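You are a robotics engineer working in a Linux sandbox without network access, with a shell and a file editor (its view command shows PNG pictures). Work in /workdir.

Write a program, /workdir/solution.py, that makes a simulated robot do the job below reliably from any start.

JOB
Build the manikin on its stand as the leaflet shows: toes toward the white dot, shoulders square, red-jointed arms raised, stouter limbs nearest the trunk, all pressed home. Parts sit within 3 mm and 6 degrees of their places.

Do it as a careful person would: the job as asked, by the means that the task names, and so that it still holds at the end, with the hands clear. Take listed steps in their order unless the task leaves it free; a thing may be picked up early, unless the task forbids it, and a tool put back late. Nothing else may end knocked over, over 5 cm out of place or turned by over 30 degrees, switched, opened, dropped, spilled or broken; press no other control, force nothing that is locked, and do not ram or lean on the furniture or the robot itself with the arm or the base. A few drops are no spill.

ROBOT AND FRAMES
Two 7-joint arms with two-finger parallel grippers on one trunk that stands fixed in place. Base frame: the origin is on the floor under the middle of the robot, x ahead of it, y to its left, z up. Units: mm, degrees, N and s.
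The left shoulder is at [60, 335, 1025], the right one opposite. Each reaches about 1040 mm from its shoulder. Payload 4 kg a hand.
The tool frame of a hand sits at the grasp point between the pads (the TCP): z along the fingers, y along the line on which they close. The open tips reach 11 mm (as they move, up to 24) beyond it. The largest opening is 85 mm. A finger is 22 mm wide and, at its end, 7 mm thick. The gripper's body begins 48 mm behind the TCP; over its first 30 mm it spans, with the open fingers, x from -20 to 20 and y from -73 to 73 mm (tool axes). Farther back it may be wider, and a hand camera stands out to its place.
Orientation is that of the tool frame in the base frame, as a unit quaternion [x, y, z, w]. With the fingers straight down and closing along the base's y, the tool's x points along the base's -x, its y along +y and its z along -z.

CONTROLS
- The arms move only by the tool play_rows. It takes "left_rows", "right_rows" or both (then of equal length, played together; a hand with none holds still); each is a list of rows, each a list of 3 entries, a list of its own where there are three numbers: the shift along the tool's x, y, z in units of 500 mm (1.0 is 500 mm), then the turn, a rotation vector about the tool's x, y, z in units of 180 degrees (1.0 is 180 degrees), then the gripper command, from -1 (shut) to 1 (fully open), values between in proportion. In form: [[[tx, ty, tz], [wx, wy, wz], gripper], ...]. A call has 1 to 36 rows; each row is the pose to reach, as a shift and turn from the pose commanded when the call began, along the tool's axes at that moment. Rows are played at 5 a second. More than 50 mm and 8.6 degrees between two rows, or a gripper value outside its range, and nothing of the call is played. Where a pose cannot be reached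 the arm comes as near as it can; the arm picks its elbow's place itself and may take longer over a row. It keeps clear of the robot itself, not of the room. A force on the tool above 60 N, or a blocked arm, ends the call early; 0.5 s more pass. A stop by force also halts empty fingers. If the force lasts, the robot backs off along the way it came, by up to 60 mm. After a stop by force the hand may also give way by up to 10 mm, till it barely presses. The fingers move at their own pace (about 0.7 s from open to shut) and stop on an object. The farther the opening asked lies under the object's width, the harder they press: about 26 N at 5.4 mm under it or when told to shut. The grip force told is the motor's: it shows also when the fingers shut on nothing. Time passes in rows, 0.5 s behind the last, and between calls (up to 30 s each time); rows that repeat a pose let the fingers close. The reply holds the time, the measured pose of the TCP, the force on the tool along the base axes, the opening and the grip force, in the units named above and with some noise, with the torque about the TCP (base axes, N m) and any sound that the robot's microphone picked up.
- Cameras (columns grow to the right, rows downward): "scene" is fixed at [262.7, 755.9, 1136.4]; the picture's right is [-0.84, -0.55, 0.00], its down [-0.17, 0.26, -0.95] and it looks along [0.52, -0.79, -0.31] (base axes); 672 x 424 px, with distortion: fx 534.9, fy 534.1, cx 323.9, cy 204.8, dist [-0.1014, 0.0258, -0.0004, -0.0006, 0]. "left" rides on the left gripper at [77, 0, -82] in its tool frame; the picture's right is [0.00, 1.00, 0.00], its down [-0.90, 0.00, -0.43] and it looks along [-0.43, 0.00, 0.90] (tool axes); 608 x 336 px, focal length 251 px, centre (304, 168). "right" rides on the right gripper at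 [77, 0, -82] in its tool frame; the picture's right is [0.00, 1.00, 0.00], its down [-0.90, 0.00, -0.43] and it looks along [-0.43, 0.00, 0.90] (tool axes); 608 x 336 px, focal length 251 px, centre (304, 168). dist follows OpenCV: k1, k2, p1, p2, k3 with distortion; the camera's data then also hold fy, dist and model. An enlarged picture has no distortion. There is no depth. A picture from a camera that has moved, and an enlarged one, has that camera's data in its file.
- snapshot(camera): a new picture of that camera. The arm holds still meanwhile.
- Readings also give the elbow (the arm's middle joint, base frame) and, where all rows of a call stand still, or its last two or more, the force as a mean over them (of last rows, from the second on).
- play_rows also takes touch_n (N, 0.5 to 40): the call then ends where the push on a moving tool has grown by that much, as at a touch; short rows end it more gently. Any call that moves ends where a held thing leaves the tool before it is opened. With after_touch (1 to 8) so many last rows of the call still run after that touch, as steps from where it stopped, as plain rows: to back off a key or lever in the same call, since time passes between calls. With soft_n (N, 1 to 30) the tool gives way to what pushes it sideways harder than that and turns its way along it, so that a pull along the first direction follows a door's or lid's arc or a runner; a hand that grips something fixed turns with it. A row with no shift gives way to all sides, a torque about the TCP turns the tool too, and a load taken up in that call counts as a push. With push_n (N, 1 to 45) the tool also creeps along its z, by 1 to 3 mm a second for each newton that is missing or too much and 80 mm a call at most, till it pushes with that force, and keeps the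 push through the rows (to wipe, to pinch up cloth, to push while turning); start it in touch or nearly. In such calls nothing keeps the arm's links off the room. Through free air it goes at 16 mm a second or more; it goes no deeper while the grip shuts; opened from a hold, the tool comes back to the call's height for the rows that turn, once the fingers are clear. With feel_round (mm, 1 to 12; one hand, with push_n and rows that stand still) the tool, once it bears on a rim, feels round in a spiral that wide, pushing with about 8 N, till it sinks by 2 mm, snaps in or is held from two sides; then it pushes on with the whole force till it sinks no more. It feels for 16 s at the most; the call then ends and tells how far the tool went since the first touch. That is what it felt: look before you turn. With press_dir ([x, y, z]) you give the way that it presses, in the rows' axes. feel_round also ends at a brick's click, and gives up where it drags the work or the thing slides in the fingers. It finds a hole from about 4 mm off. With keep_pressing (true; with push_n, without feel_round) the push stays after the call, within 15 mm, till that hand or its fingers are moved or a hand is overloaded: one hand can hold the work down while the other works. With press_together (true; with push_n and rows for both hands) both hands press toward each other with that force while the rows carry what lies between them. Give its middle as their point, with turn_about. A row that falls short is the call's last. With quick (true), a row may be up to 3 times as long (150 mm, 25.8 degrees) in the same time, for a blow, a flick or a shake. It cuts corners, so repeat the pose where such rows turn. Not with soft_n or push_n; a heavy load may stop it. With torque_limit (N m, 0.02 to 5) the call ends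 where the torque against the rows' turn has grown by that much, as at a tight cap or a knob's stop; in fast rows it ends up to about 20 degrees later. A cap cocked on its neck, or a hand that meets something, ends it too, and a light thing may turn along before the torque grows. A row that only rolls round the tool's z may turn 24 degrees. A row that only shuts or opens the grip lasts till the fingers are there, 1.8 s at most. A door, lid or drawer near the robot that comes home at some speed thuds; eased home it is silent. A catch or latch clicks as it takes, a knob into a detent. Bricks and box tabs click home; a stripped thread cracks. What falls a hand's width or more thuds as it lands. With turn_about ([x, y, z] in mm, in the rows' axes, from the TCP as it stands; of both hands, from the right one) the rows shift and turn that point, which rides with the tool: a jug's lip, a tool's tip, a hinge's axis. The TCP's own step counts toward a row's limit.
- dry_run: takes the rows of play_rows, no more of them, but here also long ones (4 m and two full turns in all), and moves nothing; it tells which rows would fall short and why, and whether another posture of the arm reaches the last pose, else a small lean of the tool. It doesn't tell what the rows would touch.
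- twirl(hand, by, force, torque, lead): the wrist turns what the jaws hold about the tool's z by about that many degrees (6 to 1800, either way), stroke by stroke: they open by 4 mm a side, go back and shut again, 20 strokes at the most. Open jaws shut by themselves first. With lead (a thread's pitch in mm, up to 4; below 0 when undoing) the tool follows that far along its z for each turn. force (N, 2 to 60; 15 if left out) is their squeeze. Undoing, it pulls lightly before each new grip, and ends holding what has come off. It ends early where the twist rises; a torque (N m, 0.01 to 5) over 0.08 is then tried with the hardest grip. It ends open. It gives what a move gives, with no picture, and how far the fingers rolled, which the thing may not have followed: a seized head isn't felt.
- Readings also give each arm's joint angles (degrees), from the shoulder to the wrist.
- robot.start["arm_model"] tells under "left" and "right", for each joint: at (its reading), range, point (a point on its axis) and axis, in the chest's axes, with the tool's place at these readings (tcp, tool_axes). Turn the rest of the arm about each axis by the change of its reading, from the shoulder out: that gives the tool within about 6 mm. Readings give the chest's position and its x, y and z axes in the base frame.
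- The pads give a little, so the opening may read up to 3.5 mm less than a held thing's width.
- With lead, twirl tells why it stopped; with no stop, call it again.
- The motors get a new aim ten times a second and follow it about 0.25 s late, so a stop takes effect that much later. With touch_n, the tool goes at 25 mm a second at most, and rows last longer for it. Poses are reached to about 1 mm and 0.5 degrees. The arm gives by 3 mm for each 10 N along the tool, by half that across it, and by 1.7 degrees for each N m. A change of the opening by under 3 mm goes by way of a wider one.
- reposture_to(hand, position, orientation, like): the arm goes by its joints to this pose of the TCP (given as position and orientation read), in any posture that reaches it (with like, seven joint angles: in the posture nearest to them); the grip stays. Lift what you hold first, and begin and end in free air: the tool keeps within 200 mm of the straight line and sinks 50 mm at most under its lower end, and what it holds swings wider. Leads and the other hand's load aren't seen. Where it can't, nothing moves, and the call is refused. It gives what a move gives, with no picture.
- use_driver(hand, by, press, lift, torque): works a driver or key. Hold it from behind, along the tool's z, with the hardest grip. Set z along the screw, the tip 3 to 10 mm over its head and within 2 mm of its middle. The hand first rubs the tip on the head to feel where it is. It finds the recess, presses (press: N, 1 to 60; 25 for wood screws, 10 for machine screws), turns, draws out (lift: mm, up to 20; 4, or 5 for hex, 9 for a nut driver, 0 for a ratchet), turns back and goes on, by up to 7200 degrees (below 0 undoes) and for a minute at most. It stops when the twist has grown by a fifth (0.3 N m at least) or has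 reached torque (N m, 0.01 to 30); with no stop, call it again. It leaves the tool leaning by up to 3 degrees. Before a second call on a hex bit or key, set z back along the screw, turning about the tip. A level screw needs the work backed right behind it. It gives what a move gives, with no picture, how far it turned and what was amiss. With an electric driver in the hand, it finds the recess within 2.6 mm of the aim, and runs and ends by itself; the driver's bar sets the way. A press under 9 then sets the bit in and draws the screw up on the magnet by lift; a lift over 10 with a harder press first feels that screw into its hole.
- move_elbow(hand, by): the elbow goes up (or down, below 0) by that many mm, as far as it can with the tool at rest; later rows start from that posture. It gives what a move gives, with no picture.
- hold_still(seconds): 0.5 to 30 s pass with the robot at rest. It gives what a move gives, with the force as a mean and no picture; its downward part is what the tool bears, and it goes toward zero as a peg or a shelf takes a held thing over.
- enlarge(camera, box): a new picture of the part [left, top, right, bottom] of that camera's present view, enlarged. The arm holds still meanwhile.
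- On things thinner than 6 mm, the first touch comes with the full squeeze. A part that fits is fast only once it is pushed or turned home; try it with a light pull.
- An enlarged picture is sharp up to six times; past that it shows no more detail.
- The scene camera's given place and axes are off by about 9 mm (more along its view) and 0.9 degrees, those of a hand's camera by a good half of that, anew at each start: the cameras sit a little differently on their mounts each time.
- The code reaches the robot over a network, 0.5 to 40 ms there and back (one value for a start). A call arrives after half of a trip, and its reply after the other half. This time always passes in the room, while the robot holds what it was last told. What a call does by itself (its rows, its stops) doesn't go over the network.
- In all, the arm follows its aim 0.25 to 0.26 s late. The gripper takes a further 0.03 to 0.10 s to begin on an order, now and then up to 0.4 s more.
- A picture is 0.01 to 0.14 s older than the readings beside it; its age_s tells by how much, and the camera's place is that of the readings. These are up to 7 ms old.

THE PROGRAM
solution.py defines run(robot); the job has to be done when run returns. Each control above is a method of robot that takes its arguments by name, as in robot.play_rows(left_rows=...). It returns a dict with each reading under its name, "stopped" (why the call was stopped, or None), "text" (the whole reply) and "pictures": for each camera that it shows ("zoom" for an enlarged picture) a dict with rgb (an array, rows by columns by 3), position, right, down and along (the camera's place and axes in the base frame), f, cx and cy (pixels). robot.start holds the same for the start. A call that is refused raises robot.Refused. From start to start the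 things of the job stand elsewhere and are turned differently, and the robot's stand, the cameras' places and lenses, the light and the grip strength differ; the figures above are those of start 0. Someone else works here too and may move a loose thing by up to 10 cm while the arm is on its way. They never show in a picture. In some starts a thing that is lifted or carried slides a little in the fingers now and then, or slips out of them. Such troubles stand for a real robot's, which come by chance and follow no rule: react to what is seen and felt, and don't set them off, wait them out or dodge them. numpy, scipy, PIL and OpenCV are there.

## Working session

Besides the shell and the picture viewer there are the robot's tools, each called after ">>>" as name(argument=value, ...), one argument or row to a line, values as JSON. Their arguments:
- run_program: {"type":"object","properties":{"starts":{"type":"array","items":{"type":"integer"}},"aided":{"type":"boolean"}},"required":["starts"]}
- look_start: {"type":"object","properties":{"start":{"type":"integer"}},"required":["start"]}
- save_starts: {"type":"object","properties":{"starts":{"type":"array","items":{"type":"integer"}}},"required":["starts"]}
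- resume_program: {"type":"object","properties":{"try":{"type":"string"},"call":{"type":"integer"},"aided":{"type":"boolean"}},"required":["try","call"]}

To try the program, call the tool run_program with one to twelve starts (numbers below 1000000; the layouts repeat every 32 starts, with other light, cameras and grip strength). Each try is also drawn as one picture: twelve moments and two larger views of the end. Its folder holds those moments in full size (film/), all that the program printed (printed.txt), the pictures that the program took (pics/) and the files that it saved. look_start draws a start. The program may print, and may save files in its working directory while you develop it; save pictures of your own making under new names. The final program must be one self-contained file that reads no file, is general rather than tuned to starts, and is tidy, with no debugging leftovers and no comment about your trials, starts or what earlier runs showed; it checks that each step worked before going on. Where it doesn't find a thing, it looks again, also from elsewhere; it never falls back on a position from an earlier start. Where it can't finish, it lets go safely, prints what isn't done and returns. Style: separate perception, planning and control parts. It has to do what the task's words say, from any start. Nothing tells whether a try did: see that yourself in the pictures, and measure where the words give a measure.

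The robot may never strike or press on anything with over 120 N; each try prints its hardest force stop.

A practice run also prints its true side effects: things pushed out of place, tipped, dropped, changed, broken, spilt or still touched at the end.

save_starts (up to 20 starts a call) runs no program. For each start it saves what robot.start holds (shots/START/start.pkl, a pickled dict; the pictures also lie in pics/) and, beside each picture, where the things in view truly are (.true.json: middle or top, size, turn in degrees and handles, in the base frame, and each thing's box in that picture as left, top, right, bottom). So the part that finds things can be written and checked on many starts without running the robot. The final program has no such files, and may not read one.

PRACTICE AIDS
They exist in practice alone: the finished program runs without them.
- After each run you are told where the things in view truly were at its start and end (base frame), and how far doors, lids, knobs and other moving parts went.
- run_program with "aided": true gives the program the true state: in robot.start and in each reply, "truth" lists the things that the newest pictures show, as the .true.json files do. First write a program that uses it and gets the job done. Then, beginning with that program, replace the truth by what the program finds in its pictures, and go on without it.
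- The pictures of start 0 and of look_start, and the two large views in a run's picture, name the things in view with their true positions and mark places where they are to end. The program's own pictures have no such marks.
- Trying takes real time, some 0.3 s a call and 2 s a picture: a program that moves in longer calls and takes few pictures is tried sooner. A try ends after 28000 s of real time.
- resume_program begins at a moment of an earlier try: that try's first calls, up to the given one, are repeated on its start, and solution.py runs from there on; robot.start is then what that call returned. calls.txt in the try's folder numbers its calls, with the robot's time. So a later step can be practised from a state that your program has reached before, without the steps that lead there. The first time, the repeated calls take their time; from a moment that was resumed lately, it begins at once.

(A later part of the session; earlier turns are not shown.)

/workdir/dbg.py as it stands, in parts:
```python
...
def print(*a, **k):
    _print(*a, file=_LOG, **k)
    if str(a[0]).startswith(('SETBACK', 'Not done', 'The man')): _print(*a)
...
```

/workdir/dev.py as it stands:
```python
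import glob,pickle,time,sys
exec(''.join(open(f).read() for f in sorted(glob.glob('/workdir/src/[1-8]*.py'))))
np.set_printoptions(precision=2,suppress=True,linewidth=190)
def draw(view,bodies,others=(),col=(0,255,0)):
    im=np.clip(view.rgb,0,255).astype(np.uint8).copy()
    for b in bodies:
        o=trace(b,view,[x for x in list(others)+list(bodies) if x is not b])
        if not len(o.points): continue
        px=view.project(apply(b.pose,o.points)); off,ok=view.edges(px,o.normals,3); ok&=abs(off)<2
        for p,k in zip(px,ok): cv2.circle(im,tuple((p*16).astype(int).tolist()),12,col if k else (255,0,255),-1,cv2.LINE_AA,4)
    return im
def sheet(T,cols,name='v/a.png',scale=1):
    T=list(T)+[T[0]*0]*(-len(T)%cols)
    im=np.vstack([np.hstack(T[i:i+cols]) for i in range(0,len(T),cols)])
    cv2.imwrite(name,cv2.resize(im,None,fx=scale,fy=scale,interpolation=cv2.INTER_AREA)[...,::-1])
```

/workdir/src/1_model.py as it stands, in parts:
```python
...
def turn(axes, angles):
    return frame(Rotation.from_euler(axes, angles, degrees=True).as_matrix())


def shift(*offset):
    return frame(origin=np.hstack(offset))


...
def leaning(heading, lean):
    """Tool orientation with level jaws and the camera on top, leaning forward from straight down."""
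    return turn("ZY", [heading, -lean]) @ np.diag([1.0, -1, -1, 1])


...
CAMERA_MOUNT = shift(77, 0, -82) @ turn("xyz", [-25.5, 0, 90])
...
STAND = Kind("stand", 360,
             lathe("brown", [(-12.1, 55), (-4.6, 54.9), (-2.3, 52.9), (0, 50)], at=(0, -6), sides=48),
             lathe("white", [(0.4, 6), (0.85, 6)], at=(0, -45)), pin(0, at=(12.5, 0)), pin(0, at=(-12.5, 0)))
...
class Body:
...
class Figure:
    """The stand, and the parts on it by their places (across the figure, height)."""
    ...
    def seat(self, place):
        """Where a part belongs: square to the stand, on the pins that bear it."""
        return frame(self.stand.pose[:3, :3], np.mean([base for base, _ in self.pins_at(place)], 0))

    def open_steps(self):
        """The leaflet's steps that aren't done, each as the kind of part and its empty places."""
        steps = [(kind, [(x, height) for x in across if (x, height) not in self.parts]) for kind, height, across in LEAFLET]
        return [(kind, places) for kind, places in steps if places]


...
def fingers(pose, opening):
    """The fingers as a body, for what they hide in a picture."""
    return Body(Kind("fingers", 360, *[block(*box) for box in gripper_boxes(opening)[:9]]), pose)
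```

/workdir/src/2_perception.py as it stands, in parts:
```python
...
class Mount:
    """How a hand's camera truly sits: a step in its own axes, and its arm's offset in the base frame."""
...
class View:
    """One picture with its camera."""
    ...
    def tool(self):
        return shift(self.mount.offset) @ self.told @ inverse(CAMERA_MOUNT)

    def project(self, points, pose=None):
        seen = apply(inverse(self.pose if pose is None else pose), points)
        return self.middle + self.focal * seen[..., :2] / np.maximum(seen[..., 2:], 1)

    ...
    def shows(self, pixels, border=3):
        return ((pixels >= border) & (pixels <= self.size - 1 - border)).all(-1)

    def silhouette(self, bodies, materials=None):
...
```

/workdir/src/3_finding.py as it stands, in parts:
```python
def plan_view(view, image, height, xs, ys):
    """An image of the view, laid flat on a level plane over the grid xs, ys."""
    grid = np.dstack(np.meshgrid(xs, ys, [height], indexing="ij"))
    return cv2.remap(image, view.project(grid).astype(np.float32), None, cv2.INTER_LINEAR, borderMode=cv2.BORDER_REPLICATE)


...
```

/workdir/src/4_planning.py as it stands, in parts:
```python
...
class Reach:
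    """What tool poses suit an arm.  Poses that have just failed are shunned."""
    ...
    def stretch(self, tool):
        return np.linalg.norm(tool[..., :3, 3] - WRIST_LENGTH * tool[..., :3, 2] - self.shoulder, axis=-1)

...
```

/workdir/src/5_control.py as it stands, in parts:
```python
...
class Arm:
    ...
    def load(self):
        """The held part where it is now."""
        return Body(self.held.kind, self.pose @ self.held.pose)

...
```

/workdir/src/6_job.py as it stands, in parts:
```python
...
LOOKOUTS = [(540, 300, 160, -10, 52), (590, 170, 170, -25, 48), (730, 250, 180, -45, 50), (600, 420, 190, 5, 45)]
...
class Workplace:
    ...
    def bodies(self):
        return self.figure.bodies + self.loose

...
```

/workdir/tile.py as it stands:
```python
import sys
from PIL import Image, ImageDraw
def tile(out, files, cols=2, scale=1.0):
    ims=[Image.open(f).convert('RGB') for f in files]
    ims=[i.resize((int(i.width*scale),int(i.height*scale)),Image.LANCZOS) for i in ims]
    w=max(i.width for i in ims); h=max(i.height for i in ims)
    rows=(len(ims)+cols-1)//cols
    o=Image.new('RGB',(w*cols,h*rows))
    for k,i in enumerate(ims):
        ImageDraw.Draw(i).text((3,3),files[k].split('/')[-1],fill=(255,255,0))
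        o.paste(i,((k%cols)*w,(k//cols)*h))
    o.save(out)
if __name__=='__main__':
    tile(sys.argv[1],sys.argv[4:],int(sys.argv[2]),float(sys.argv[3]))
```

View /workdir/v/a.png

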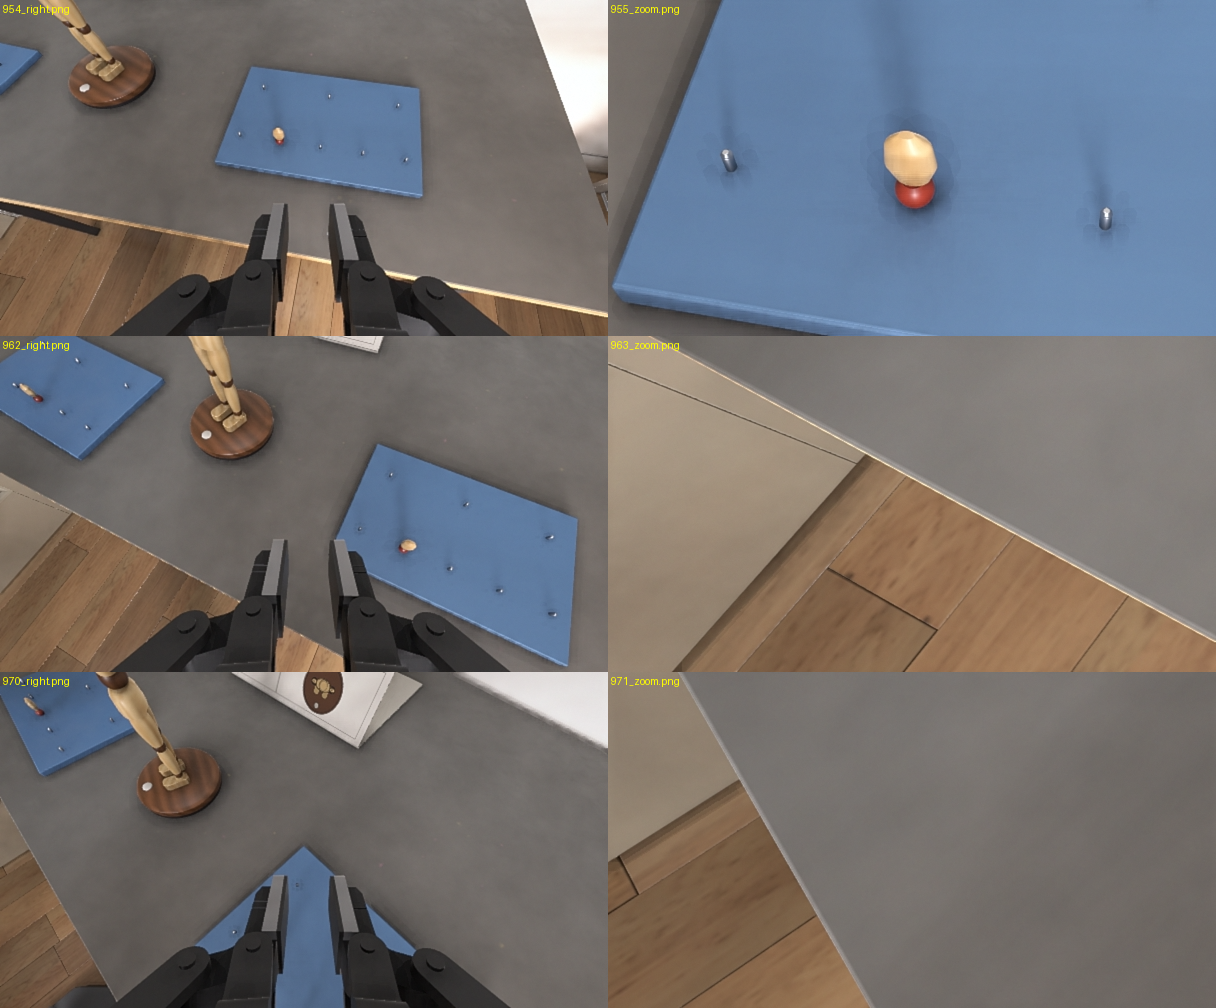

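```bash
cd /workdir && sed -n 20,75p runs/029_start8/log.txt | cut -c1-170; cd runs/029_start8/pics; python /workdir/tile.py /workdir/v/a.png 2 1 170_left.png 171_zoom.png 172_right.png 173_zoom.png
```

```text
  id [ 664. -412.  761.] 1.95 ('forearm', True, array([ 662., -411.,  764.]))
  id [ 755. -409.  761.] 1.93 ('thigh', True, array([ 741., -403.,  771.]))
  id [556.  67. 761.] 0 None
  id [557. -93. 761.] 0 None
  id [ 560. -214.  761.] 0 None
  id [ 752. -320.  761.] 1.93 ('chest', True, array([ 745., -313.,  768.]))
STATE 82 0
PLAN foot left at [666. 215. 755.] az 12 1 lean 45 45 w 14.1 cost 1.9 2.8
  fit2 see_loose foot [ 0.   -0.01  0.01 -0.    0.   -0.45] 0.99 [(149, 99)] at [672.75 216.29 748.19] tilt 0.0
  fit3 see_loose foot [ 0.17 -0.1   0.04 -0.    0.    0.04] 0.99 [(144, 99)] at [672.92 216.2  748.23] tilt 0.0
  fingers left 0 13.1 34.7 [ 0.34 -0.08  0.  ] [  -6.   61.  -44.  110.  124.   59. -132.] 127.0
  fit4 see_bearers stand [ 0.19 -0.58 -0.01 -0.    0.   -0.  ] 0.92 [(199, 92)] at [748.85  -1.29 757.17] tilt 0.0
  fit5 see_bearers stand [ 0.15 -0.14  0.05 -0.   -0.    0.  ] 0.91 [(75, 90)] at [749.    -1.42 757.23] tilt 0.0
  fit6 register stand [-0.34 -0.69  0.76 -0.    0.   -0.  ] 0.91 [(118, 90)] at [748.65  -2.12 757.94] tilt 0.0
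  fit7 see_held foot [ 0.85 -0.05  0.41  0.04  0.29  0.28] 0.89 [(28, 75), (45, 97)] at [719.9   12.24 770.02] tilt 0.3
  above [0.  0.  9.7] [ 0.09 -0.29 10.1 ]
   >> left 142.9 follow  ['heard: snap']
    [-0.11  0.11  0.6 ] [-0.5  0.5  2.5] 13.1 True
  fingers left 16.6 16.5 0.1 [0.13 0.01 0.18] [  12.   68.  -44.   80.  110.   53. -107.] 147.7
  fit8 see_mounted foot [-0.11 -0.01  0.87 -0.03  0.05 -0.4 ] 0.90 [(142, 100), (172, 82)] at [748.7   11.01 758.04] tilt 0.1
  DEV foot [ 0.06 -0.11  0.86 -0.05 -0.03 -0.4 ]
STATE 117 1
PLAN foot right at [ 661. -210.  755.] az -2 1 lean 45 45 w 14.4 cost 2.4 3.5
  fit9 see_loose foot [ 0.23 -0.28 -0.    0.    0.   -0.06] 0.99 [(150, 99)] at [ 668.2  -210.66  748.16] tilt 0.0
  fit10 see_loose foot [ 0.04 -0.5   0.02  0.    0.   -0.06] 0.99 [(143, 99)] at [ 668.23 -211.16  748.18] tilt 0.0
  fingers right 0 13.2 34.6 [-0.01  0.2   0.05] [ -14.   64.  -50.  116.  133.   59. -125.] 162.5
  fit11 see_bearers stand [ 0.36 -0.11 -0.06  0.    0.    0.  ] 0.97 [(181, 97)] at [749.36  -1.53 757.12] tilt 0.0
  fit12 see_bearers stand [-0.04  0.18  0.05  0.   -0.   -0.  ] 0.95 [(78, 94)] at [749.32  -1.34 757.23] tilt 0.0
  fit13 register stand [0.16 0.06 0.14 0.   0.   0.  ] 0.96 [(90, 95)] at [749.48  -1.28 757.32] tilt 0.0
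  fit14 see_held foot [ 0.29  0.26  0.6  -0.48 -0.1   0.2 ] 0.95 [(47, 87), (69, 100)] at [722.32 -14.98 772.19] tilt 0.6
   >> right 173.1 follow stopped in row 3 (right hand): the held thing left the tool; the comma []
SETBACK the foot slipped out of the fingers
  fit15 <genexpr> stand [-0.99  0.72 -0.    0.    0.   -0.28] 0.82 [(321, 79), (307, 85)] at [748.32  -0.65 757.18] tilt 0.0
  id [687. 164. 761.] 1.91 ('upper arm', True, array([683., 168., 767.]))
  id [662. 265. 761.] 1.96 ('hand', True, array([662., 265., 762.]))
  id [771. 188. 761.] 1.89 ('shin', True, array([758., 194., 770.]))
  id [736. 283. 761.] 1.98 ('hip block', True, array([740., 282., 759.]))
  id [649. 314. 761.] 1.97 ('waist ball', True, array([652., 314., 755.]))
  id [643. 364. 761.] 1.97 ('forearm', True, array([641., 363., 764.]))
  id [735. 374. 761.] 1.87 ('thigh', True, array([722., 370., 771.]))
  id [ 758. -219.  761.] 1.92 ('shin', True, array([ 746., -223.,  770.]))
  id [ 669. -311.  761.] 1.95 ('upper arm', True, array([ 664., -311.,  767.]))
  id [ 666. -261.  761.] 1.94 ('hand', True, array([ 666., -261.,  762.]))
  id [ 668. -363.  761.] 1.98 ('head', True, array([ 662., -360.,  766.]))
  id [ 755. -409.  761.] 1.93 ('thigh', True, array([ 741., -403.,  771.]))
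  id [ 663. -412.  761.] 1.93 ('forearm', True, array([ 661., -410.,  764.]))
  id [557.  70. 761.] 0 None
  id [ 752. -321.  761.] 1.95 ('chest', True, array([ 744., -313.,  768.]))
  id [ 569. -109.  761.] 0 None
  id [ 565. -121.  761.] 0 None
  fit16 see_mounted foot [ 0.68 -0.65  0.59 -0.16  0.33  0.32] 0.83 [(168, 96), (168, 70)] at [748.84  11.22 757.73] tilt 0.4
STATE 194 1
SETBACK no foot is to be seen
  fit17 <genexpr> stand [ 0.16 -0.26 -0.    0.    0.    0.27] 0.82 [(321, 89), (307, 74)] at [748.49  -0.88 757.18] tilt 0.0
  id [736. 282. 761.] 1.96 ('hip block', True, array([740., 282., 759.]))
  id [687. 164. 761.] 1.9 ('upper arm', True, array([683., 168., 767.]))
```

View /workdir/v/a.png

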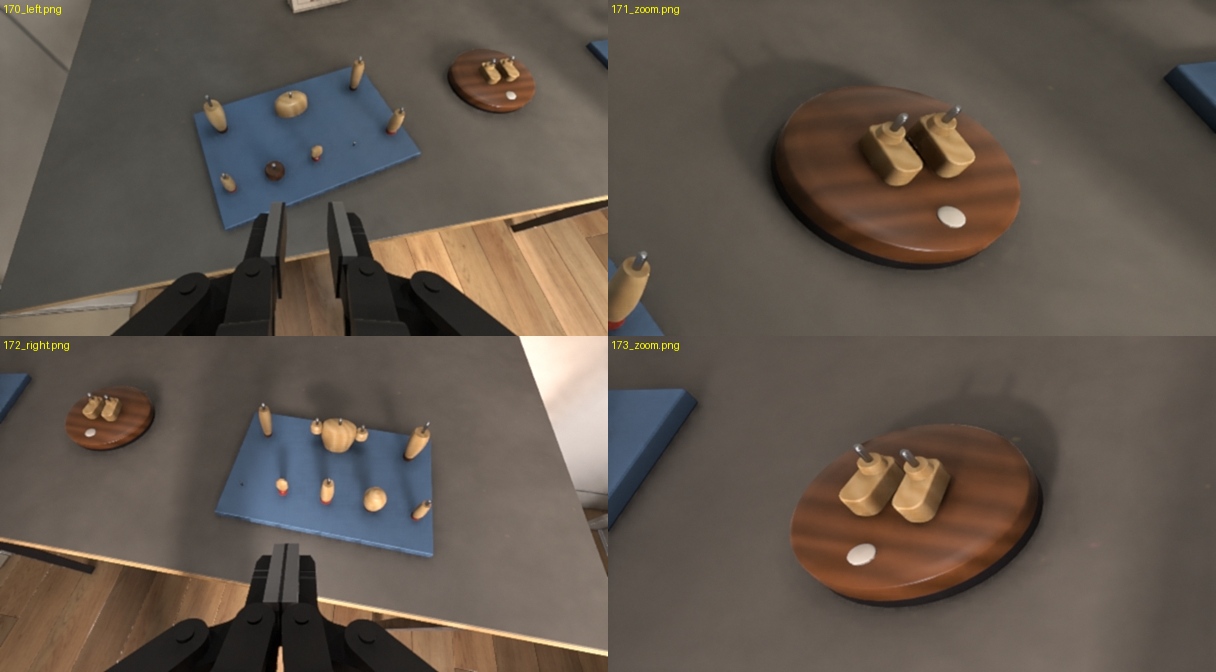

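```bash
cd /workdir && for s in 2 3 4 5 6 9 10 11; do echo "== $s"; grep -A14 "^PLAN hand" runs/029_start$s/log.txt | grep "PLAN hand\|fingers.* 0 \|see_held\|DEV\|see_loose" | cut -c1-150; done; ls shots
```

```text
== 2
PLAN hand left at [673. 294. 762.] az -12 11 lean 45 45 w 13.5 cost 0.2 0.9
  fit106 see_loose hand [-0.21 -0.03  0.    0.   -0.    2.73] 1.00 [(99, 100)] at [672.71 294.11 748.2 ] tilt 0.0
  fit107 see_loose hand [ 0.18  0.02 -0.    0.   -0.    0.2 ] 1.00 [(121, 100)] at [672.88 294.13 748.19] tilt 0.0
  fingers left 0 13.2 33.0 [-0.08 -0.11 -0.12] [ -38.   70.  -59.  118.  143.   48. -102.] 630.7
  fit111 see_held hand [-0.55  0.34  0.11  0.37 -0.29  0.04] 1.00 [(46, 100)] at [ 713.02   -8.53 1014.12] tilt 0.5
  DEV hand [ 0.07 -0.13  0.67 -0.16  0.03  0.79]
PLAN hand right at [ 694. -238.  762.] az -0 11 lean 45 45 w 13.5 cost 0.2 0.6
  fit113 see_loose hand [ 0.99 -0.46  0.01  0.    0.    1.6 ] 1.00 [(102, 100)] at [ 695.06 -238.79  748.21] tilt 0.0
  fit114 see_loose hand [ 0.16 -0.12  0.01  0.    0.    0.35] 1.00 [(122, 100)] at [ 695.21 -238.91  748.22] tilt 0.0
  fingers right 0 13.3 32.9 [ 0.13 -0.05  0.21] [ 15.  50.   5. 114. -11. -28.  -0.] 672.2
  fit118 see_held hand [-0.86  0.16 -0.89 -0.2  -0.1  -0.13] 0.96 [(56, 96), (21, 95)] at [ 723.27  -60.14 1010.01] tilt 0.3
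  DEV hand [ 0.03 -1.12  0.22 -0.11  0.05  0.1 ]
== 3
PLAN hand left at [682. 255. 762.] az 15 0 lean 45 45 w 13.5 cost 0.2 0.8
  fit104 see_loose hand [ 0.14 -0.27  0.01 -0.    0.    0.25] 1.00 [(100, 100)] at [682.33 254.38 748.91] tilt 0.0
  fit105 see_loose hand [-0.11  0.41  0.02 -0.    0.   -0.13] 1.00 [(119, 100)] at [682.22 254.79 748.93] tilt 0.0
  fingers left 0 13.0 32.8 [ 0.08  0.05 -0.04] [ 42.  55.  35. 113.  -5. -18. -39.] 598.6
  fit109 see_held hand [ 0.34 -0.1  -0.17 -1.19  0.1   0.33] 1.00 [(51, 100)] at [ 716.47  -27.78 1014.02] tilt 1.0
  DEV hand [-0.22 -0.2   0.63 -0.16 -0.12  0.88]
PLAN hand right at [ 662. -252.  762.] az 11 0 lean 45 45 w 13.5 cost 0.2 0.6
  fit111 see_loose hand [ 0.27 -0.38  0.01 -0.    0.   -2.02] 1.00 [(99, 100)] at [ 662.11 -252.4   748.9 ] tilt 0.0
  fit112 see_loose hand [ 0.22 -0.21  0.01 -0.    0.   -0.41] 1.00 [(120, 100)] at [ 662.33 -252.61  748.91] tilt 0.0
  fingers right 0 13.0 32.9 [ 0.08  0.27 -0.06] [ -32.   71.  -60.  119.  141.   54. -106.] 634.0
  fit116 see_held hand [ 2.06 -0.2  -0.29  0.25 -0.55 -0.12] 0.39 [(41, 19), (13, 100)] at [ 714.99  -81.31 1012.28] tilt 0.5
  fit117 see_held hand [-9.63 -0.83 -0.92  1.29  4.85 -0.65] 0.23 [(26, 69), (81, 8)] at [ 728.19  -80.96 1011.71] tilt 5.0
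  fit118 see_held hand [-15.49  -1.89  -2.22   5.8   -9.9    6.84] 0.14 [(47, 42), (106, 1)] at [ 730.06  -81.29 1010.67] tilt 11.3
PLAN hand left at [ 638. -140.  753.] az -66 -0 lean 45 45 w 13.5 cost 0.2 1.4
  fit173 see_loose hand [ 0.06  0.54  0.01  0.    0.   -1.36] 1.00 [(100, 100)] at [ 637.77 -138.98  739.92] tilt 0.0
  fit174 see_loose hand [ 0.16 -0.6   0.02  0.    0.   -0.29] 1.00 [(121, 100)] at [ 637.93 -139.58  739.95] tilt 0.0
  fingers left 0 13.4 31.9 [ 0.06  0.15 -0.17] [  9.  66. -35.  82. -23.   6.  75.] 748.0
  fit178 see_held hand [ 0.18 -0.27 -0.16  0.77 -0.53  0.11] 0.92 [(51, 92)] at [ 715.55  -79.61 1012.36] tilt 1.3
  DEV hand [-0.1  -0.24  0.38 -0.21 -0.11  0.79]
== 4
PLAN hand left at [661. 260. 762.] az 5 8 lean 45 45 w 13.5 cost 0.2 0.9
  fit100 see_loose hand [ 0.17  0.19  0.   -0.    0.    3.82] 1.00 [(96, 100)] at [661.35 260.19 748.48] tilt 0.0
  fit101 see_loose hand [ 0.08 -0.03  0.   -0.    0.    0.96] 1.00 [(120, 100)] at [661.43 260.17 748.48] tilt 0.0
  fingers left 0 13.2 33.8 [-0.17  0.21 -0.25] [ 39.  53.  33. 119.   2. -26. -39.] 662.5
  fit105 see_held hand [-0.12 -0.11 -0.04 -0.32 -0.35 -0.14] 0.98 [(43, 97)] at [ 727.13  -30.61 1012.63] tilt 0.2
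  DEV hand [ 0.2   0.    0.46 -0.3  -0.04  1.29]
PLAN hand right at [ 692. -259.  762.] az -4 8 lean 45 45 w 13.5 cost 0.2 0.6
  fit107 see_loose hand [ 0.41  0.29  0.01 -0.    0.   -0.68] 1.00 [(96, 100)] at [ 692.81 -258.69  748.48] tilt 0.0
  fit108 see_loose hand [ 0.35  0.    0.02 -0.    0.    0.17] 1.00 [(120, 100)] at [ 693.16 -258.69  748.5 ] tilt 0.0
  fingers right 0 13.1 33.6 [ 0.29  0.08 -0.09] [ 13.  50.   1. 113. -25. -29.  10.] 702.0
  fit112 see_held hand [-0.13  0.01  0.14  0.53 -0.11  0.44] 0.96 [(49, 95)] at [ 732.91  -86.53 1011.03] tilt 0.7
  DEV hand [ 0.09 -0.64  0.57 -0.19  0.06  0.03]
== 5
PLAN hand left at [695. 271. 762.] az -1 20 lean 45 45 w 13.5 cost 0.2 1.0
  fit113 see_loose hand [ 0.09  0.24  0.01  0.    0.   -0.69] 1.00 [(95, 100)] at [695.26 270.75 748.46] tilt 0.0
  fit114 see_loose hand [ 0.27 -0.29  0.01  0.    0.   -0.27] 1.00 [(114, 100)] at [695.53 270.46 748.48] tilt 0.0
  fingers left 0 13.1 22.9 [ 0.11 -0.26 -0.15] [ 22.  51.  22. 115.  15. -30. -29.] 707.8
  fit118 see_held hand [ 0.7  -0.29  0.48  1.9  -1.84 -0.61] 0.62 [(42, 61)] at [ 722.77   14.79 1012.23] tilt 2.6
  fit119 see_held hand [ 0.39 -0.12  0.38  1.13 -3.57 -0.18] 0.75 [(44, 75)] at [ 722.59   14.78 1012.14] tilt 3.7
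  fit120 see_held hand [  0.86  -0.09   1.65   1.16  -1.69 -12.21] 0.81 [(43, 81)] at [ 722.61   14.8  1013.39] tilt 2.0
PLAN hand right at [ 682. -262.  762.] az 4 20 lean 45 45 w 13.5 cost 0.2 0.6
  fit122 see_loose hand [ 0.33 -0.21  0.01 -0.    0.    0.19] 1.00 [(99, 100)] at [ 681.94 -262.35  748.47] tilt 0.0
  fit123 see_loose hand [ 0.34  0.07  0.02 -0.    0.    0.05] 1.00 [(119, 100)] at [ 682.28 -262.27  748.49] tilt 0.0
  fingers right 0 13.5 23.2 [-0.05 -0.1   0.07] [  6.  49.  -1. 116.  -6. -31.   4.] 743.0
  fit127 see_held hand [-0.32 -0.27 -0.45 -0.49 -0.1   0.11] 0.88 [(57, 92), (32, 78)] at [ 742.2   -35.6  1011.19] tilt 0.4
  DEV hand [ 0.   -0.78  0.38 -0.18  0.01  0.36]
== 6
PLAN hand left at [679. 266. 763.] az 15 14 lean 45 45 w 13.5 cost 0.2 0.9
  fit102 see_loose hand [ 0.15 -0.66  0.01  0.    0.   -0.46] 1.00 [(102, 100)] at [679.14 264.87 749.16] tilt 0.0
  fit103 see_loose hand [-0.19  0.09  0.01 -0.    0.   -0.17] 1.00 [(121, 100)] at [678.94 264.95 749.17] tilt 0.0
  fingers left 0 13.2 24.2 [ 0.03 -0.39 -0.08] [ 21.  50.   7. 114. -39. -28.   9.] 672.4
  fit107 see_held hand [-0.44  0.   -0.02  0.58 -0.39 -0.05] 0.96 [(49, 95)] at [ 730.15   53.82 1011.96] tilt 0.9
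  DEV hand [-0.13 -1.    0.74 -0.1  -0.01  0.85]
PLAN hand right at [ 685. -257.  763.] az 1 14 lean 45 45 w 13.5 cost 0.2 0.6
  fit109 see_loose hand [ 0.08  0.31  0.01 -0.    0.    1.17] 1.00 [(99, 100)] at [ 685.24 -256.63  749.17] tilt 0.0
  fit110 see_loose hand [ 0.3  -0.16  0.01 -0.    0.    0.26] 1.00 [(118, 100)] at [ 685.54 -256.79  749.18] tilt 0.0
  fingers right 0 13.0 24.1 [ 0.11  0.02 -0.14] [ -20.   60.  -44.  115.  141.   47. -124.] 709.0
  fit114 see_held hand [ 0.08 -0.34 -1.54 -0.9  -0.39  0.4 ] 0.89 [(47, 85), (17, 100)] at [ 738.45   -0.65 1013.39] tilt 1.0
  DEV hand [ 0.02 -0.64  0.93 -0.04  0.02 -0.38]
== 9
PLAN hand left at [687. 286. 762.] az -2 -32 lean 45 45 w 13.5 cost 0.2 0.6
  fit113 see_loose hand [-0.09 -0.05  0.01  0.    0.   -0.41] 1.00 [(99, 100)] at [687.09 285.96 748.15] tilt 0.0
  fit114 see_loose hand [ 0.45  0.46  0.02  0.    0.   -0.15] 1.00 [(119, 100)] at [687.55 286.43 748.17] tilt 0.0
  fingers left 0 13.5 35.3 [0.2  0.02 0.16] [ 12.  49.   9. 117.   5. -31. -12.] 677.4
PLAN hand left at [665. 247. 753.] az -41 -32 lean 49 45 w 13.5 cost 3.2 9.6
  fit130 see_loose hand [ 0.92 -0.83  0.5   1.83 -2.93  0.14] 0.99 [(101, 99)] at [675.59 237.21 754.23] tilt 95.0
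  fit131 see_loose hand [-0.67  0.65  0.47  1.11 -0.68  0.07] 0.99 [(122, 99)] at [674.92 237.85 754.64] tilt 94.7
  fingers left 0 12.7 34.5 [-0.01 -0.08  0.31] [-44.  71. -55. 112. -21. -17. -82.] 721.1
  fit135 see_held hand [ 0.23 -0.17 -1.52 -1.29 -2.    0.68] 0.88 [(45, 80), (95, 91)] at [ 731.11    0.66 1010.64] tilt 2.3
  DEV hand [ 0.62 -0.24  0.47  0.18 -0.06  5.61]
PLAN hand right at [ 665. -259.  762.] az -77 58 lean 45 45 w 8.5 cost 0.2 3.1
  fit137 see_loose hand [ 0.59  0.02  0.01  0.    0.   -0.48] 1.00 [(107, 100)] at [ 665.94 -258.99  748.15] tilt 0.0
  fit138 see_loose hand [-0.18 -0.15  0.01  0.    0.   -0.06] 1.00 [(120, 100)] at [ 665.76 -259.14  748.16] tilt 0.0
  fingers right 0 8.0 35.1 [0.14 0.03 0.47] [  26.   67.   -5.   61.   49.   76. -129.] 766.4
  fit142 see_held hand [ 0.06  0.38 -0.98  0.62  0.83  0.44] 0.90 [(21, 61), (65, 98)] at [ 771.35   11.98 1010.51] tilt 1.1
  DEV hand [ 0.66 -0.43  0.74 -0.29 -0.05 -2.15]
== 10
PLAN hand left at [695. 271. 762.] az -0 -10 lean 45 45 w 13.5 cost 0.2 0.6
  fit102 see_loose hand [-0.65 -0.72  0.01  0.    0.   -0.31] 1.00 [(93, 100)] at [694.77 270.71 748.45] tilt 0.0
  fit103 see_loose hand [-0.06 -0.3   0.01  0.    0.   -0.11] 1.00 [(117, 100)] at [694.71 270.41 748.47] tilt 0.0
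  fingers left 0 13.4 38.5 [-0.27  0.02 -0.02] [ 28.  53.  30. 115.  22. -31. -42.] 707.5
  fit107 see_held hand [-0.04  0.8   0.39  0.08 -0.52  0.07] 0.90 [(54, 98), (18, 66)] at [ 726.13   20.78 1013.85] tilt 0.4
  DEV hand [ 0.04 -1.25  1.06 -0.22 -0.    0.3 ]
PLAN hand right at [ 667. -240.  762.] az 2 -10 lean 45 45 w 13.5 cost 0.2 0.8
  fit109 see_loose hand [-0.1  -0.12  0.01 -0.    0.    1.57] 1.00 [(99, 100)] at [ 666.49 -240.14  748.47] tilt 0.0
  fit110 see_loose hand [ 0.02 -0.02  0.03 -0.    0.    0.29] 1.00 [(119, 100)] at [ 666.52 -240.16  748.5 ] tilt 0.0
  fingers right 0 13.2 38.3 [ 0.12 -0.2  -0.01] [  5.  49.  -9. 119. -18. -34.  15.] 744.5
  fit114 see_held hand [-0.45  0.01  0.02 -0.3  -0.26 -0.08] 0.95 [(39, 94)] at [ 718.05  -33.47 1013.05] tilt 0.3
  DEV hand [ 0.32 -0.92  0.25 -0.16  0.13 -0.82]
== 11
PLAN hand left at [682. 285. 762.] az 1 17 lean 45 45 w 13.5 cost 0.2 0.9
  fit102 see_loose hand [ 0.12 -0.34  0.01  0.    0.    0.93] 0.99 [(97, 98)] at [682.18 284.23 748.87] tilt 0.0
  fit103 see_loose hand [0.15 0.03 0.01 0.   0.   0.39] 1.00 [(121, 100)] at [682.33 284.26 748.88] tilt 0.0
  fingers left 0 13.1 37.1 [-0.04 -0.14  0.1 ] [ -27.   67.  -54.  115.  137.   56. -116.] 650.9
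  fit107 see_held hand [-0.01  0.15 -0.13 -0.48 -0.66  0.03] 0.98 [(47, 97)] at [ 714.21   30.85 1013.86] tilt 0.8
  DEV hand [-0.32 -0.46  0.95 -0.19  0.04  1.01]
PLAN hand right at [ 683. -257.  762.] az 2 17 lean 45 45 w 13.5 cost 0.2 0.6
  fit109 see_loose hand [ 0.03 -0.24  0.01 -0.    0.    1.22] 1.00 [(99, 100)] at [ 682.8  -256.75  748.88] tilt 0.0
  fit110 see_loose hand [ 0.18 -0.39  0.02 -0.    0.    0.39] 1.00 [(119, 100)] at [ 682.99 -257.14  748.9 ] tilt 0.0
  fingers right 0 13.2 37.9 [-0.01  0.02  0.01] [ 23.  50.  20. 117.  12. -30. -26.] 685.8
  fit114 see_held hand [ 0.44  0.31 -0.99 -1.06  0.14 -0.39] 0.86 [(47, 85), (19, 89)] at [ 729.62  -22.84 1012.87] tilt 1.3
  fit115 see_held hand [ 0.43  0.37 -1.03 -1.17  0.05 -1.47] 0.90 [(49, 89), (19, 89)] at [ 729.62  -22.86 1012.83] tilt 1.4
  fit116 see_held hand [ 0.42  0.34 -1.09 -0.91 -0.09 -2.17] 0.94 [(48, 93), (18, 94)] at [ 729.61  -22.9  1012.77] tilt 1.1
0
1
10
11
12
13
14
15
16
17
18
19
2
3
4
5
6
7
8
9
```

```bash
cd /workdir && python - <<'E'
import cv2,numpy as np
fs=['runs/029_start9/fit142.jpg','runs/029_start9/fit143.jpg','runs/029_start5/fit120.jpg','runs/029_start5/fit121.jpg']
ims=[cv2.imread(f) for f in fs]; W=max(i.shape[1] for i in ims)
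cv2.imwrite('v/a.png',np.vstack([np.pad(i,((0,0),(0,W-i.shape[1]),(0,0))) for i in ims]))
E
python - <<'E'
import json
for s in range(20):
    t=json.load(open(f'/workdir/shots/{s}/pics/000_scene.true.json')); t=t['things'] if 'things' in t else t
    st=[x for x in t if 'stand' in x['name']][0]; print(s, st['centre'], st['yaw'], [ (x['name'],x['centre'],x.get('size')) for x in t if 'manikin' not in x['name']][:3] if s<2 else '')
E
```

```text
0 [765.0, -31.0, 753.0] -111.0 []
1 [755.0, -56.0, 753.0] -92.0 []
2 [736.0, -30.0, 753.0] -79.0 
3 [738.0, -55.0, 753.0] -90.0 
4 [749.0, -56.0, 753.0] -82.0 
5 [752.0, -4.0, 753.0] -69.0 
6 [753.0, 32.0, 753.0] -76.0 
7 [752.0, 17.0, 753.0] -109.0 
8 [743.0, -2.0, 753.0] -89.0 
9 [764.0, 11.0, 753.0] -122.0 
10 [743.0, -10.0, 753.0] -101.0 
11 [743.0, 11.0, 753.0] -73.0 
12 [735.0, -44.0, 753.0] -87.0 
13 [774.0, 20.0, 753.0] -88.0 
14 [731.0, -47.0, 753.0] -97.0 
15 [744.0, -53.0, 753.0] -113.0 
16 [754.0, 17.0, 753.0] -124.0 
17 [748.0, -10.0, 753.0] -107.0 
18 [756.0, -4.0, 753.0] -85.0 
19 [760.0, -1.0, 753.0] -116.0 
```

View /workdir/v/a.png

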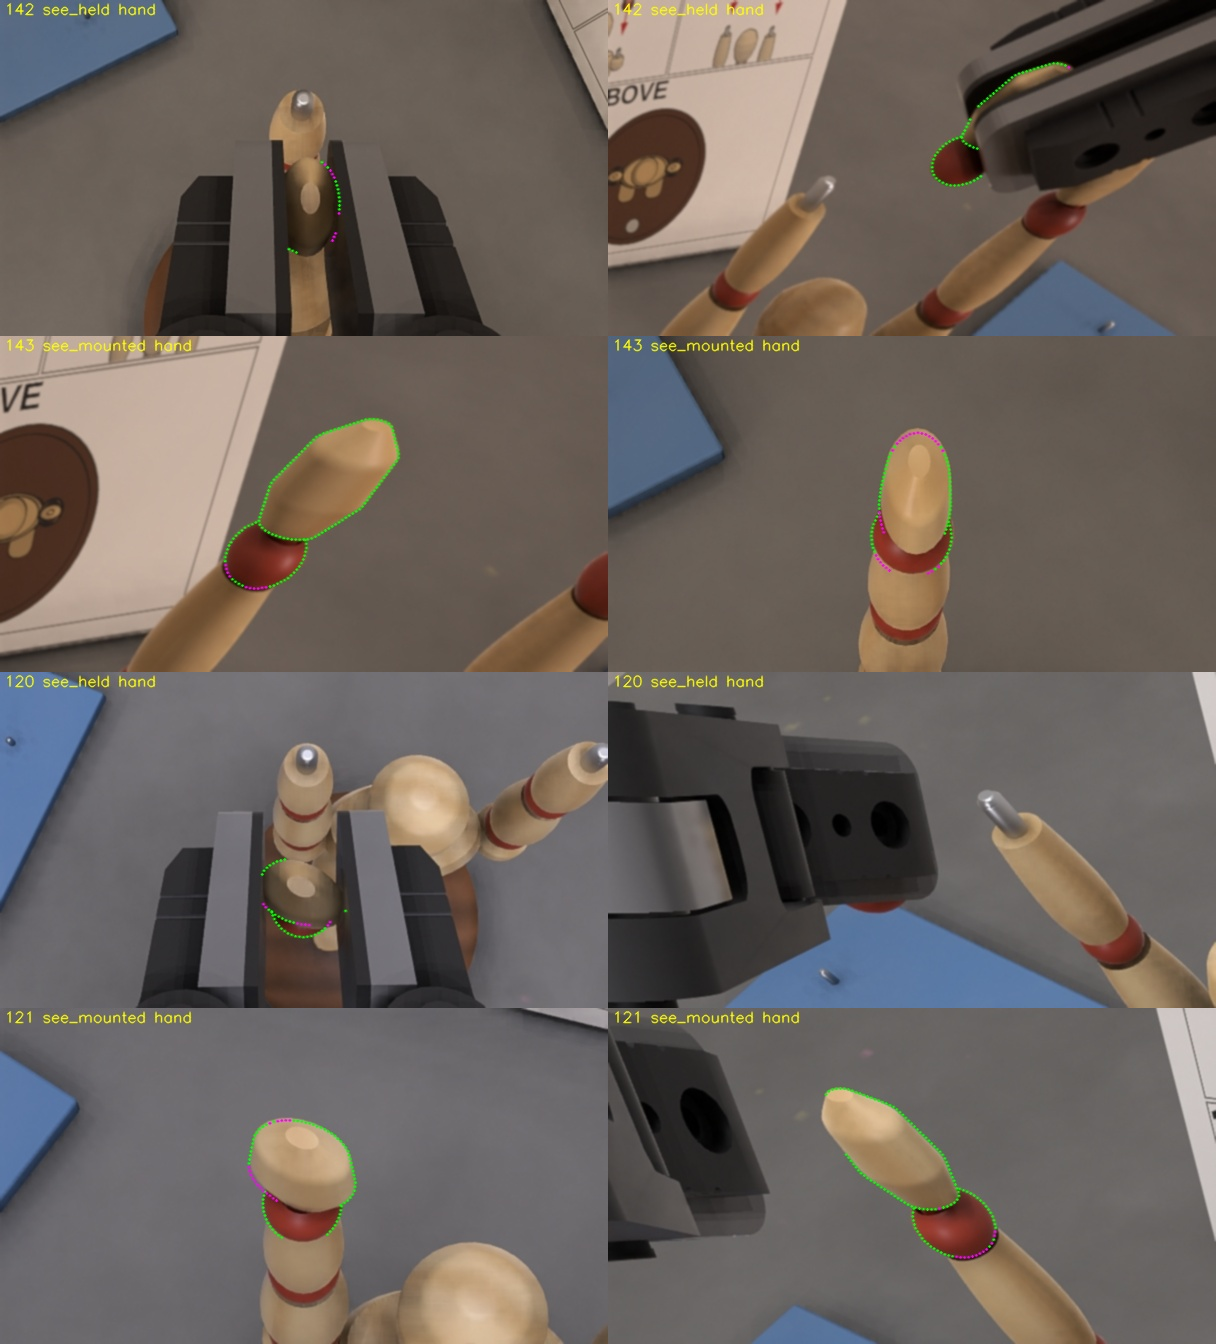

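```bash
cd /workdir && cat > t9.py <<'E'
from dev import *
import json
xs,ys=np.arange(400,1250,3.),np.arange(-900,900,3.)
T=[]
def pic(f):
    j=json.load(open(f[:-4]+'.json')); j['rgb']=cv2.imread(f)[...,::-1]; return j
for run,fs in (('029_start7',['949_left','950_right','969_left','970_right','977_left','978_right']),('029_start8',['170_left','172_right'])):
    acc=np.zeros((len(xs),len(ys),3))
    for f in fs[::-1]:
        v=View(pic(f'runs/{run}/pics/{f}.png'),Mount())
        grid=np.dstack(np.meshgrid(xs,ys,[740.],indexing='ij'))
        ok=v.shows(v.project(grid))&(v.rgb.min()>=0)
        im=plan_view(v,v.rgb,740.,xs,ys); ok&=im.max(2)>45
        acc[ok]=im[ok]
    a=acc.astype(np.uint8).copy()
    for x in range(500,1250,100): a[int((x-400)/3),::6]=(255,255,0)
    for y in range(-800,900,200): a[::6,int((y+900)/3)]=(255,255,0)
    T.append(a[::-1,::-1].copy())
sheet(T,1,scale=1.8)
E
python t9.py
```

```text
(no output)
```

View /workdir/v/a.png

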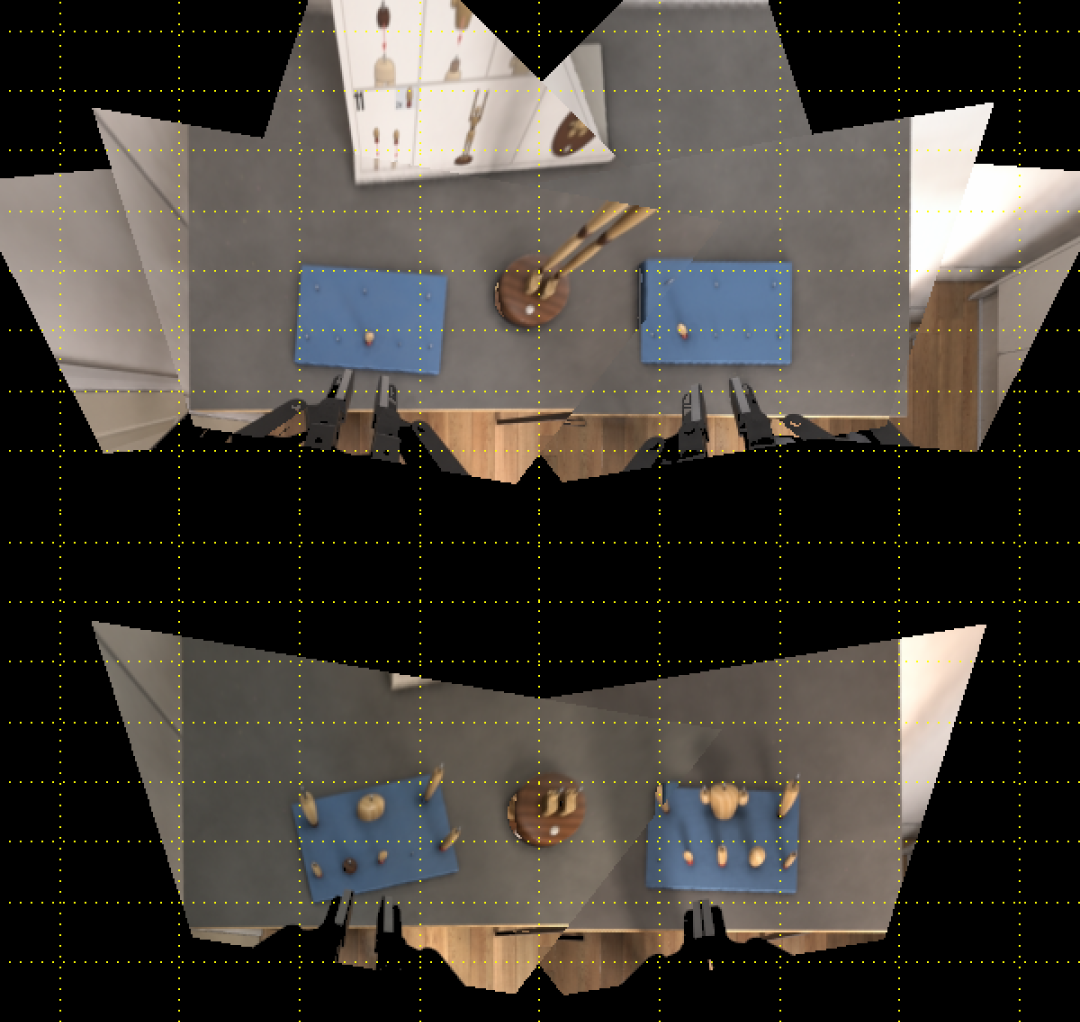

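```bash
cd /workdir && cat > t10.py <<'E'
from dev import *
R=Reach(1,np.array([60,335,1025.]))
g=np.array([(x,y,748.) for x in range(570,960,15) for y in range(-30,595,15)])
F=Figure(Body(STAND,shift(755,0,758)@turn('z',-90)))
for kind,places in F.open_steps():
    for p in places: F.parts[p]=Body(kind,F.seat(p))
def cover(L):
    x,y,h,hd,ln=L; tool=shift(x,y,740+h)@leaning(hd,ln)
    if R.stretch(tool)>680 or R.stretch(tool)<400: return np.zeros(len(g),bool)
    cam=tool@CAMERA_MOUNT
    v=View.__new__(View); v.told=cam; v.mount=Mount(); v.focal=251; v.middle=np.array([304,168.]); v.size=np.array([608,336]); v.warmth=np.zeros((336,608))
    m=v.silhouette([fingers(tool,25)]+F.bodies[1:]); ok=np.linalg.norm(g-cam[:3,3],axis=1)<460
    for d in ((25,0,0),(-25,0,0),(0,25,0),(0,-25,0),(0,0,0)):
        px=v.project(g+d); s=v.shows(px); q=np.clip(px,0,v.size-1).astype(int); ok&=s&~m[q[:,1],q[:,0]]
    return ok
def show(Ls):
    c=sum(cover(L).astype(int) for L in Ls).reshape(26,-1)
    for r in c[::-1]: print(''.join('.123456789'[k] for k in r[::-1]))
if __name__=='__main__':
    show(LOOKOUTS); print()
    C={L:cover(L) for L in itertools.product((440,480,540,600,680,760),(130,200,300,420,500),(160,200),(-60,-40,-20,0,20),(35,45,55))}
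    w=np.exp(-0.5*(((g[:,0]-700)/170)**2+((g[:,1]-150)/260)**2))
    Ls=[LOOKOUTS[0]]
    val=np.array([0,1,1.35,1.47,1.5,1.5,1.5])
    for _ in range(4):
        c=sum(cover(L).astype(int) for L in Ls)
        Ls.append(max(C,key=lambda L:(val[c+C[L]]*w).sum())); print(Ls[-1])
    show(Ls)
E
python t10.py
```

```text
.........11111111111111111111111111111111.
.........111111111111111111111111111111111
.........111111111111111111111111111111111
........11....1111111111111111111111111111
...............111111111111111111111111111
...................11111111111111111111111
....................1111111111111111111111
.....................111.11111111111111111
.........................11111111111111111
...........................111111111111111
..........................1111111111111111
.........................11..1111111111...
........................11..1111111111....
........................1.....1111111.....
..............................1111111.....
..............................111111111...
..............................111111111111
...............................11111111111
................................1111111111
.................................111111111
.................................111111111
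.................................111111111
.................................111111111
..................................11111111
...................................1111111
...................................1111111

(600, 300, 200, 0, 35)
(600, 200, 160, 20, 45)
(600, 420, 160, -40, 45)
(760, 300, 160, -60, 45)
..11111111111222221111111112222222221.....
.1111111111112222221111122222222222222....
1111111111111112222212222222222222222211..
11111111111111111233322222222222222222211.
111111111111111123333332222222222222222211
111122222222233333344444333333333332222211
111222222233333333344444433333333333222221
112222233333333333333344443333333333322221
122222333333333333333344444333333333332221
222222333333333333333333444443333333333211
222223333333333333333344444444333333333111
222233333333333333333433444444433333332...
222233333333333333333333444444443333311...
2223333333333333333333333344444443333.1...
112333333333333333333333344444444443322.1.
111332333333333333333333344444444443333...
112222233333333333333333344444444443333222
112222222322333333333333334344444444333333
112222222222333333333333334334433334222233
112222222222223333333322323333333333222223
122222222222223222333112323333333333222222
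122222222222232122232111223333333333222222
112222222111211111231111112222333333222222
11122222211111111.121111111222333333222221
11111111111111111.111111111222222223222221
111..11111111111..11111111122222222222222.
```

```bash
cd /workdir && sed -i 's/R.stretch(tool)<400/R.stretch(tool)<245/' t10.py && python t10.py
```

```text
........122222211111111122222222111111111.
....11111222222222212222222222222222111111
.11111111222222223333322222222222222221111
111111112211112333443333222222222222222211
111111111111223444444444432222222222222222
111111111222233333344444443332222222222222
111111122223333333334444444433322222222222
111111222223333333333444344443333222222221
111122222223333333333333344443333322222221
111222222223333333333333333444333333222211
112222222223333333333333334444433333322111
122222222223333333333333344334443333331...
222222222223333333333333443344443333311...
2222222222233333333333334333334443333.....
222222222223333333333333333333444333322...
222222222223333333333333333333444433332.1.
222222222223333333333333333333444333333332
222222222223322222332223333233344333333333
222222221223311222222222222233334333333333
122222111111111122211222222232332333333333
12222211111111111..11122222222321333333333
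1211111111121111...111.1111223221233333333
11111111111.........11..111122221223333333
..1111...................11112211123333333
..111.......................12211112233333
..11.........................1111112223332

(600, 200, 160, 20, 45)
(600, 420, 160, -40, 45)
(760, 300, 200, -40, 35)
(480, 200, 160, 20, 45)
.12222222222222222111111111222222211......
.2222222222222222221111122222222222111....
2222222222222222222212222222222222221111..
22222222222222222244322222222222222221111.
111111122222333344444443332222222222221111
111111111332344444444444333332222222222211
111111122233344444444444433333322222222221
111111233333334444344444443334444222222222
111122333333333333344444444444444433222221
111222333333333333343444555554444444332211
112223333333333333333555555555444444432111
122233333333333333445545555555544444431...
222233333333333344455445555555554444412.1.
2223333333333444445544444555555554444.2...
112333333344444444444444455555555554433...
111332344444444444444444455555555554444.11
112222344444444444444444455555555554444342
112222333433444444444444445455555555444444
112223333333444444444444444445544445333344
.12233333333334444444433434344444444333334
.22233333333334343344333433344444444333333
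.22333333333343333344323333344444444333332
.12333333332322222333322333334444444333332
..1333222222222221222222233333444444333322
..2232222222222221222222222233344444333322
..2212222222222211222222222123344444333221
```

```bash
cd /workdir && grep -h -B3 -A2 "reposture" runs/029_start{5,9,3}/log.txt | grep -v "fit\|  id " | cut -c1-330 | tail -50; grep -h SETBACK runs/029_start*/log.txt | sort | uniq -c
```

```text
  reposture left [ -7.  29. -41.  79.  19.  79. 146.] [ -45.   44.  -61.  143.  152.   48. -128.]
  reposture right [-18.  32. -59.  80.  28.  83. 140.] [ -45.   44.  -61.  143.  152.   48. -128.]
CAL 14 [757.22  -1.64 757.45   0.     0.   -69.21] 0.96 [-2.48 -4.01 -5.32 -0.34  0.18  0.69] [-4.15 -0.81  1.15  0.02  0.38  0.35] [-0.58 -0.96  1.35]
--
  fingers right 0 18.6 22.7 [ 0.13 -0.04 -0.18] [  20.   52.   34.   89.  137.  -38. -150.] 329.0
  cannot right [  21.   50.   36.   89.  138.  -41. -151.] 3 right hand would fall short: row 2, 3 (row 2: joint 7 at its end (1 is at the shoulder); short by 147.0 mm and 86.0 degrees; another posture of the arm reaches the last pose)
  reposture right [  36.   36.   58.   85.  144.  -63. -156.] [-13.  79. -39.  54. -43.  54. -66.]
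SETBACK the right arm refused: it found no way there; nothing moved
--
  reposture left [ -32.    6.   10.   99.   -1.   76. -138.] [ -45.   44.  -61.  143.  152.   48. -128.]
  reposture right [ -41.    5.    7.   94.   -1.   81. -132.] [ -45.   44.  -61.  142.  152.   48. -128.]
CAL 14 [ 768.96    7.97  757.13   -0.     -0.   -122.24] 0.75 [ 2.21  2.59  0.42 -0.16  0.02  0.38] [-6.89  7.27 12.31  0.62  0.26 -0.12] [-0.29 -0.12 -0.11]
--
  reposture left [  2.  31. -35.  72.  17.  82. 145.] [ -45.   44.  -61.  143.  152.   48. -128.]
  reposture right [-28.  30. -66.  80.  27.  88. 144.] [ -45.   44.  -61.  143.  152.   48. -128.]
CAL 14 [743.84 -54.9  757.9   -0.    -0.   -90.05] 0.49 [ 2.01 -2.12  7.93 -0.04 -0.14  0.17] [-1.   -0.87  2.08  0.1  -0.02 -0.22] [-0.34 -0.77  1.25]
      6 SETBACK no foot is to be seen
      7 SETBACK no forearm is to be seen
      1 SETBACK the chest slipped out of the fingers
      1 SETBACK the foot slipped out of the fingers
      1 SETBACK the forearm slipped out of the fingers
      2 SETBACK the hand is not seen in the fingers
      1 SETBACK the hand slipped out of the fingers
      1 SETBACK the hand was put down to be taken anew
      1 SETBACK the right arm refused: it found no way there; nothing moved
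      1 SETBACK the thigh slipped out of the fingers
```

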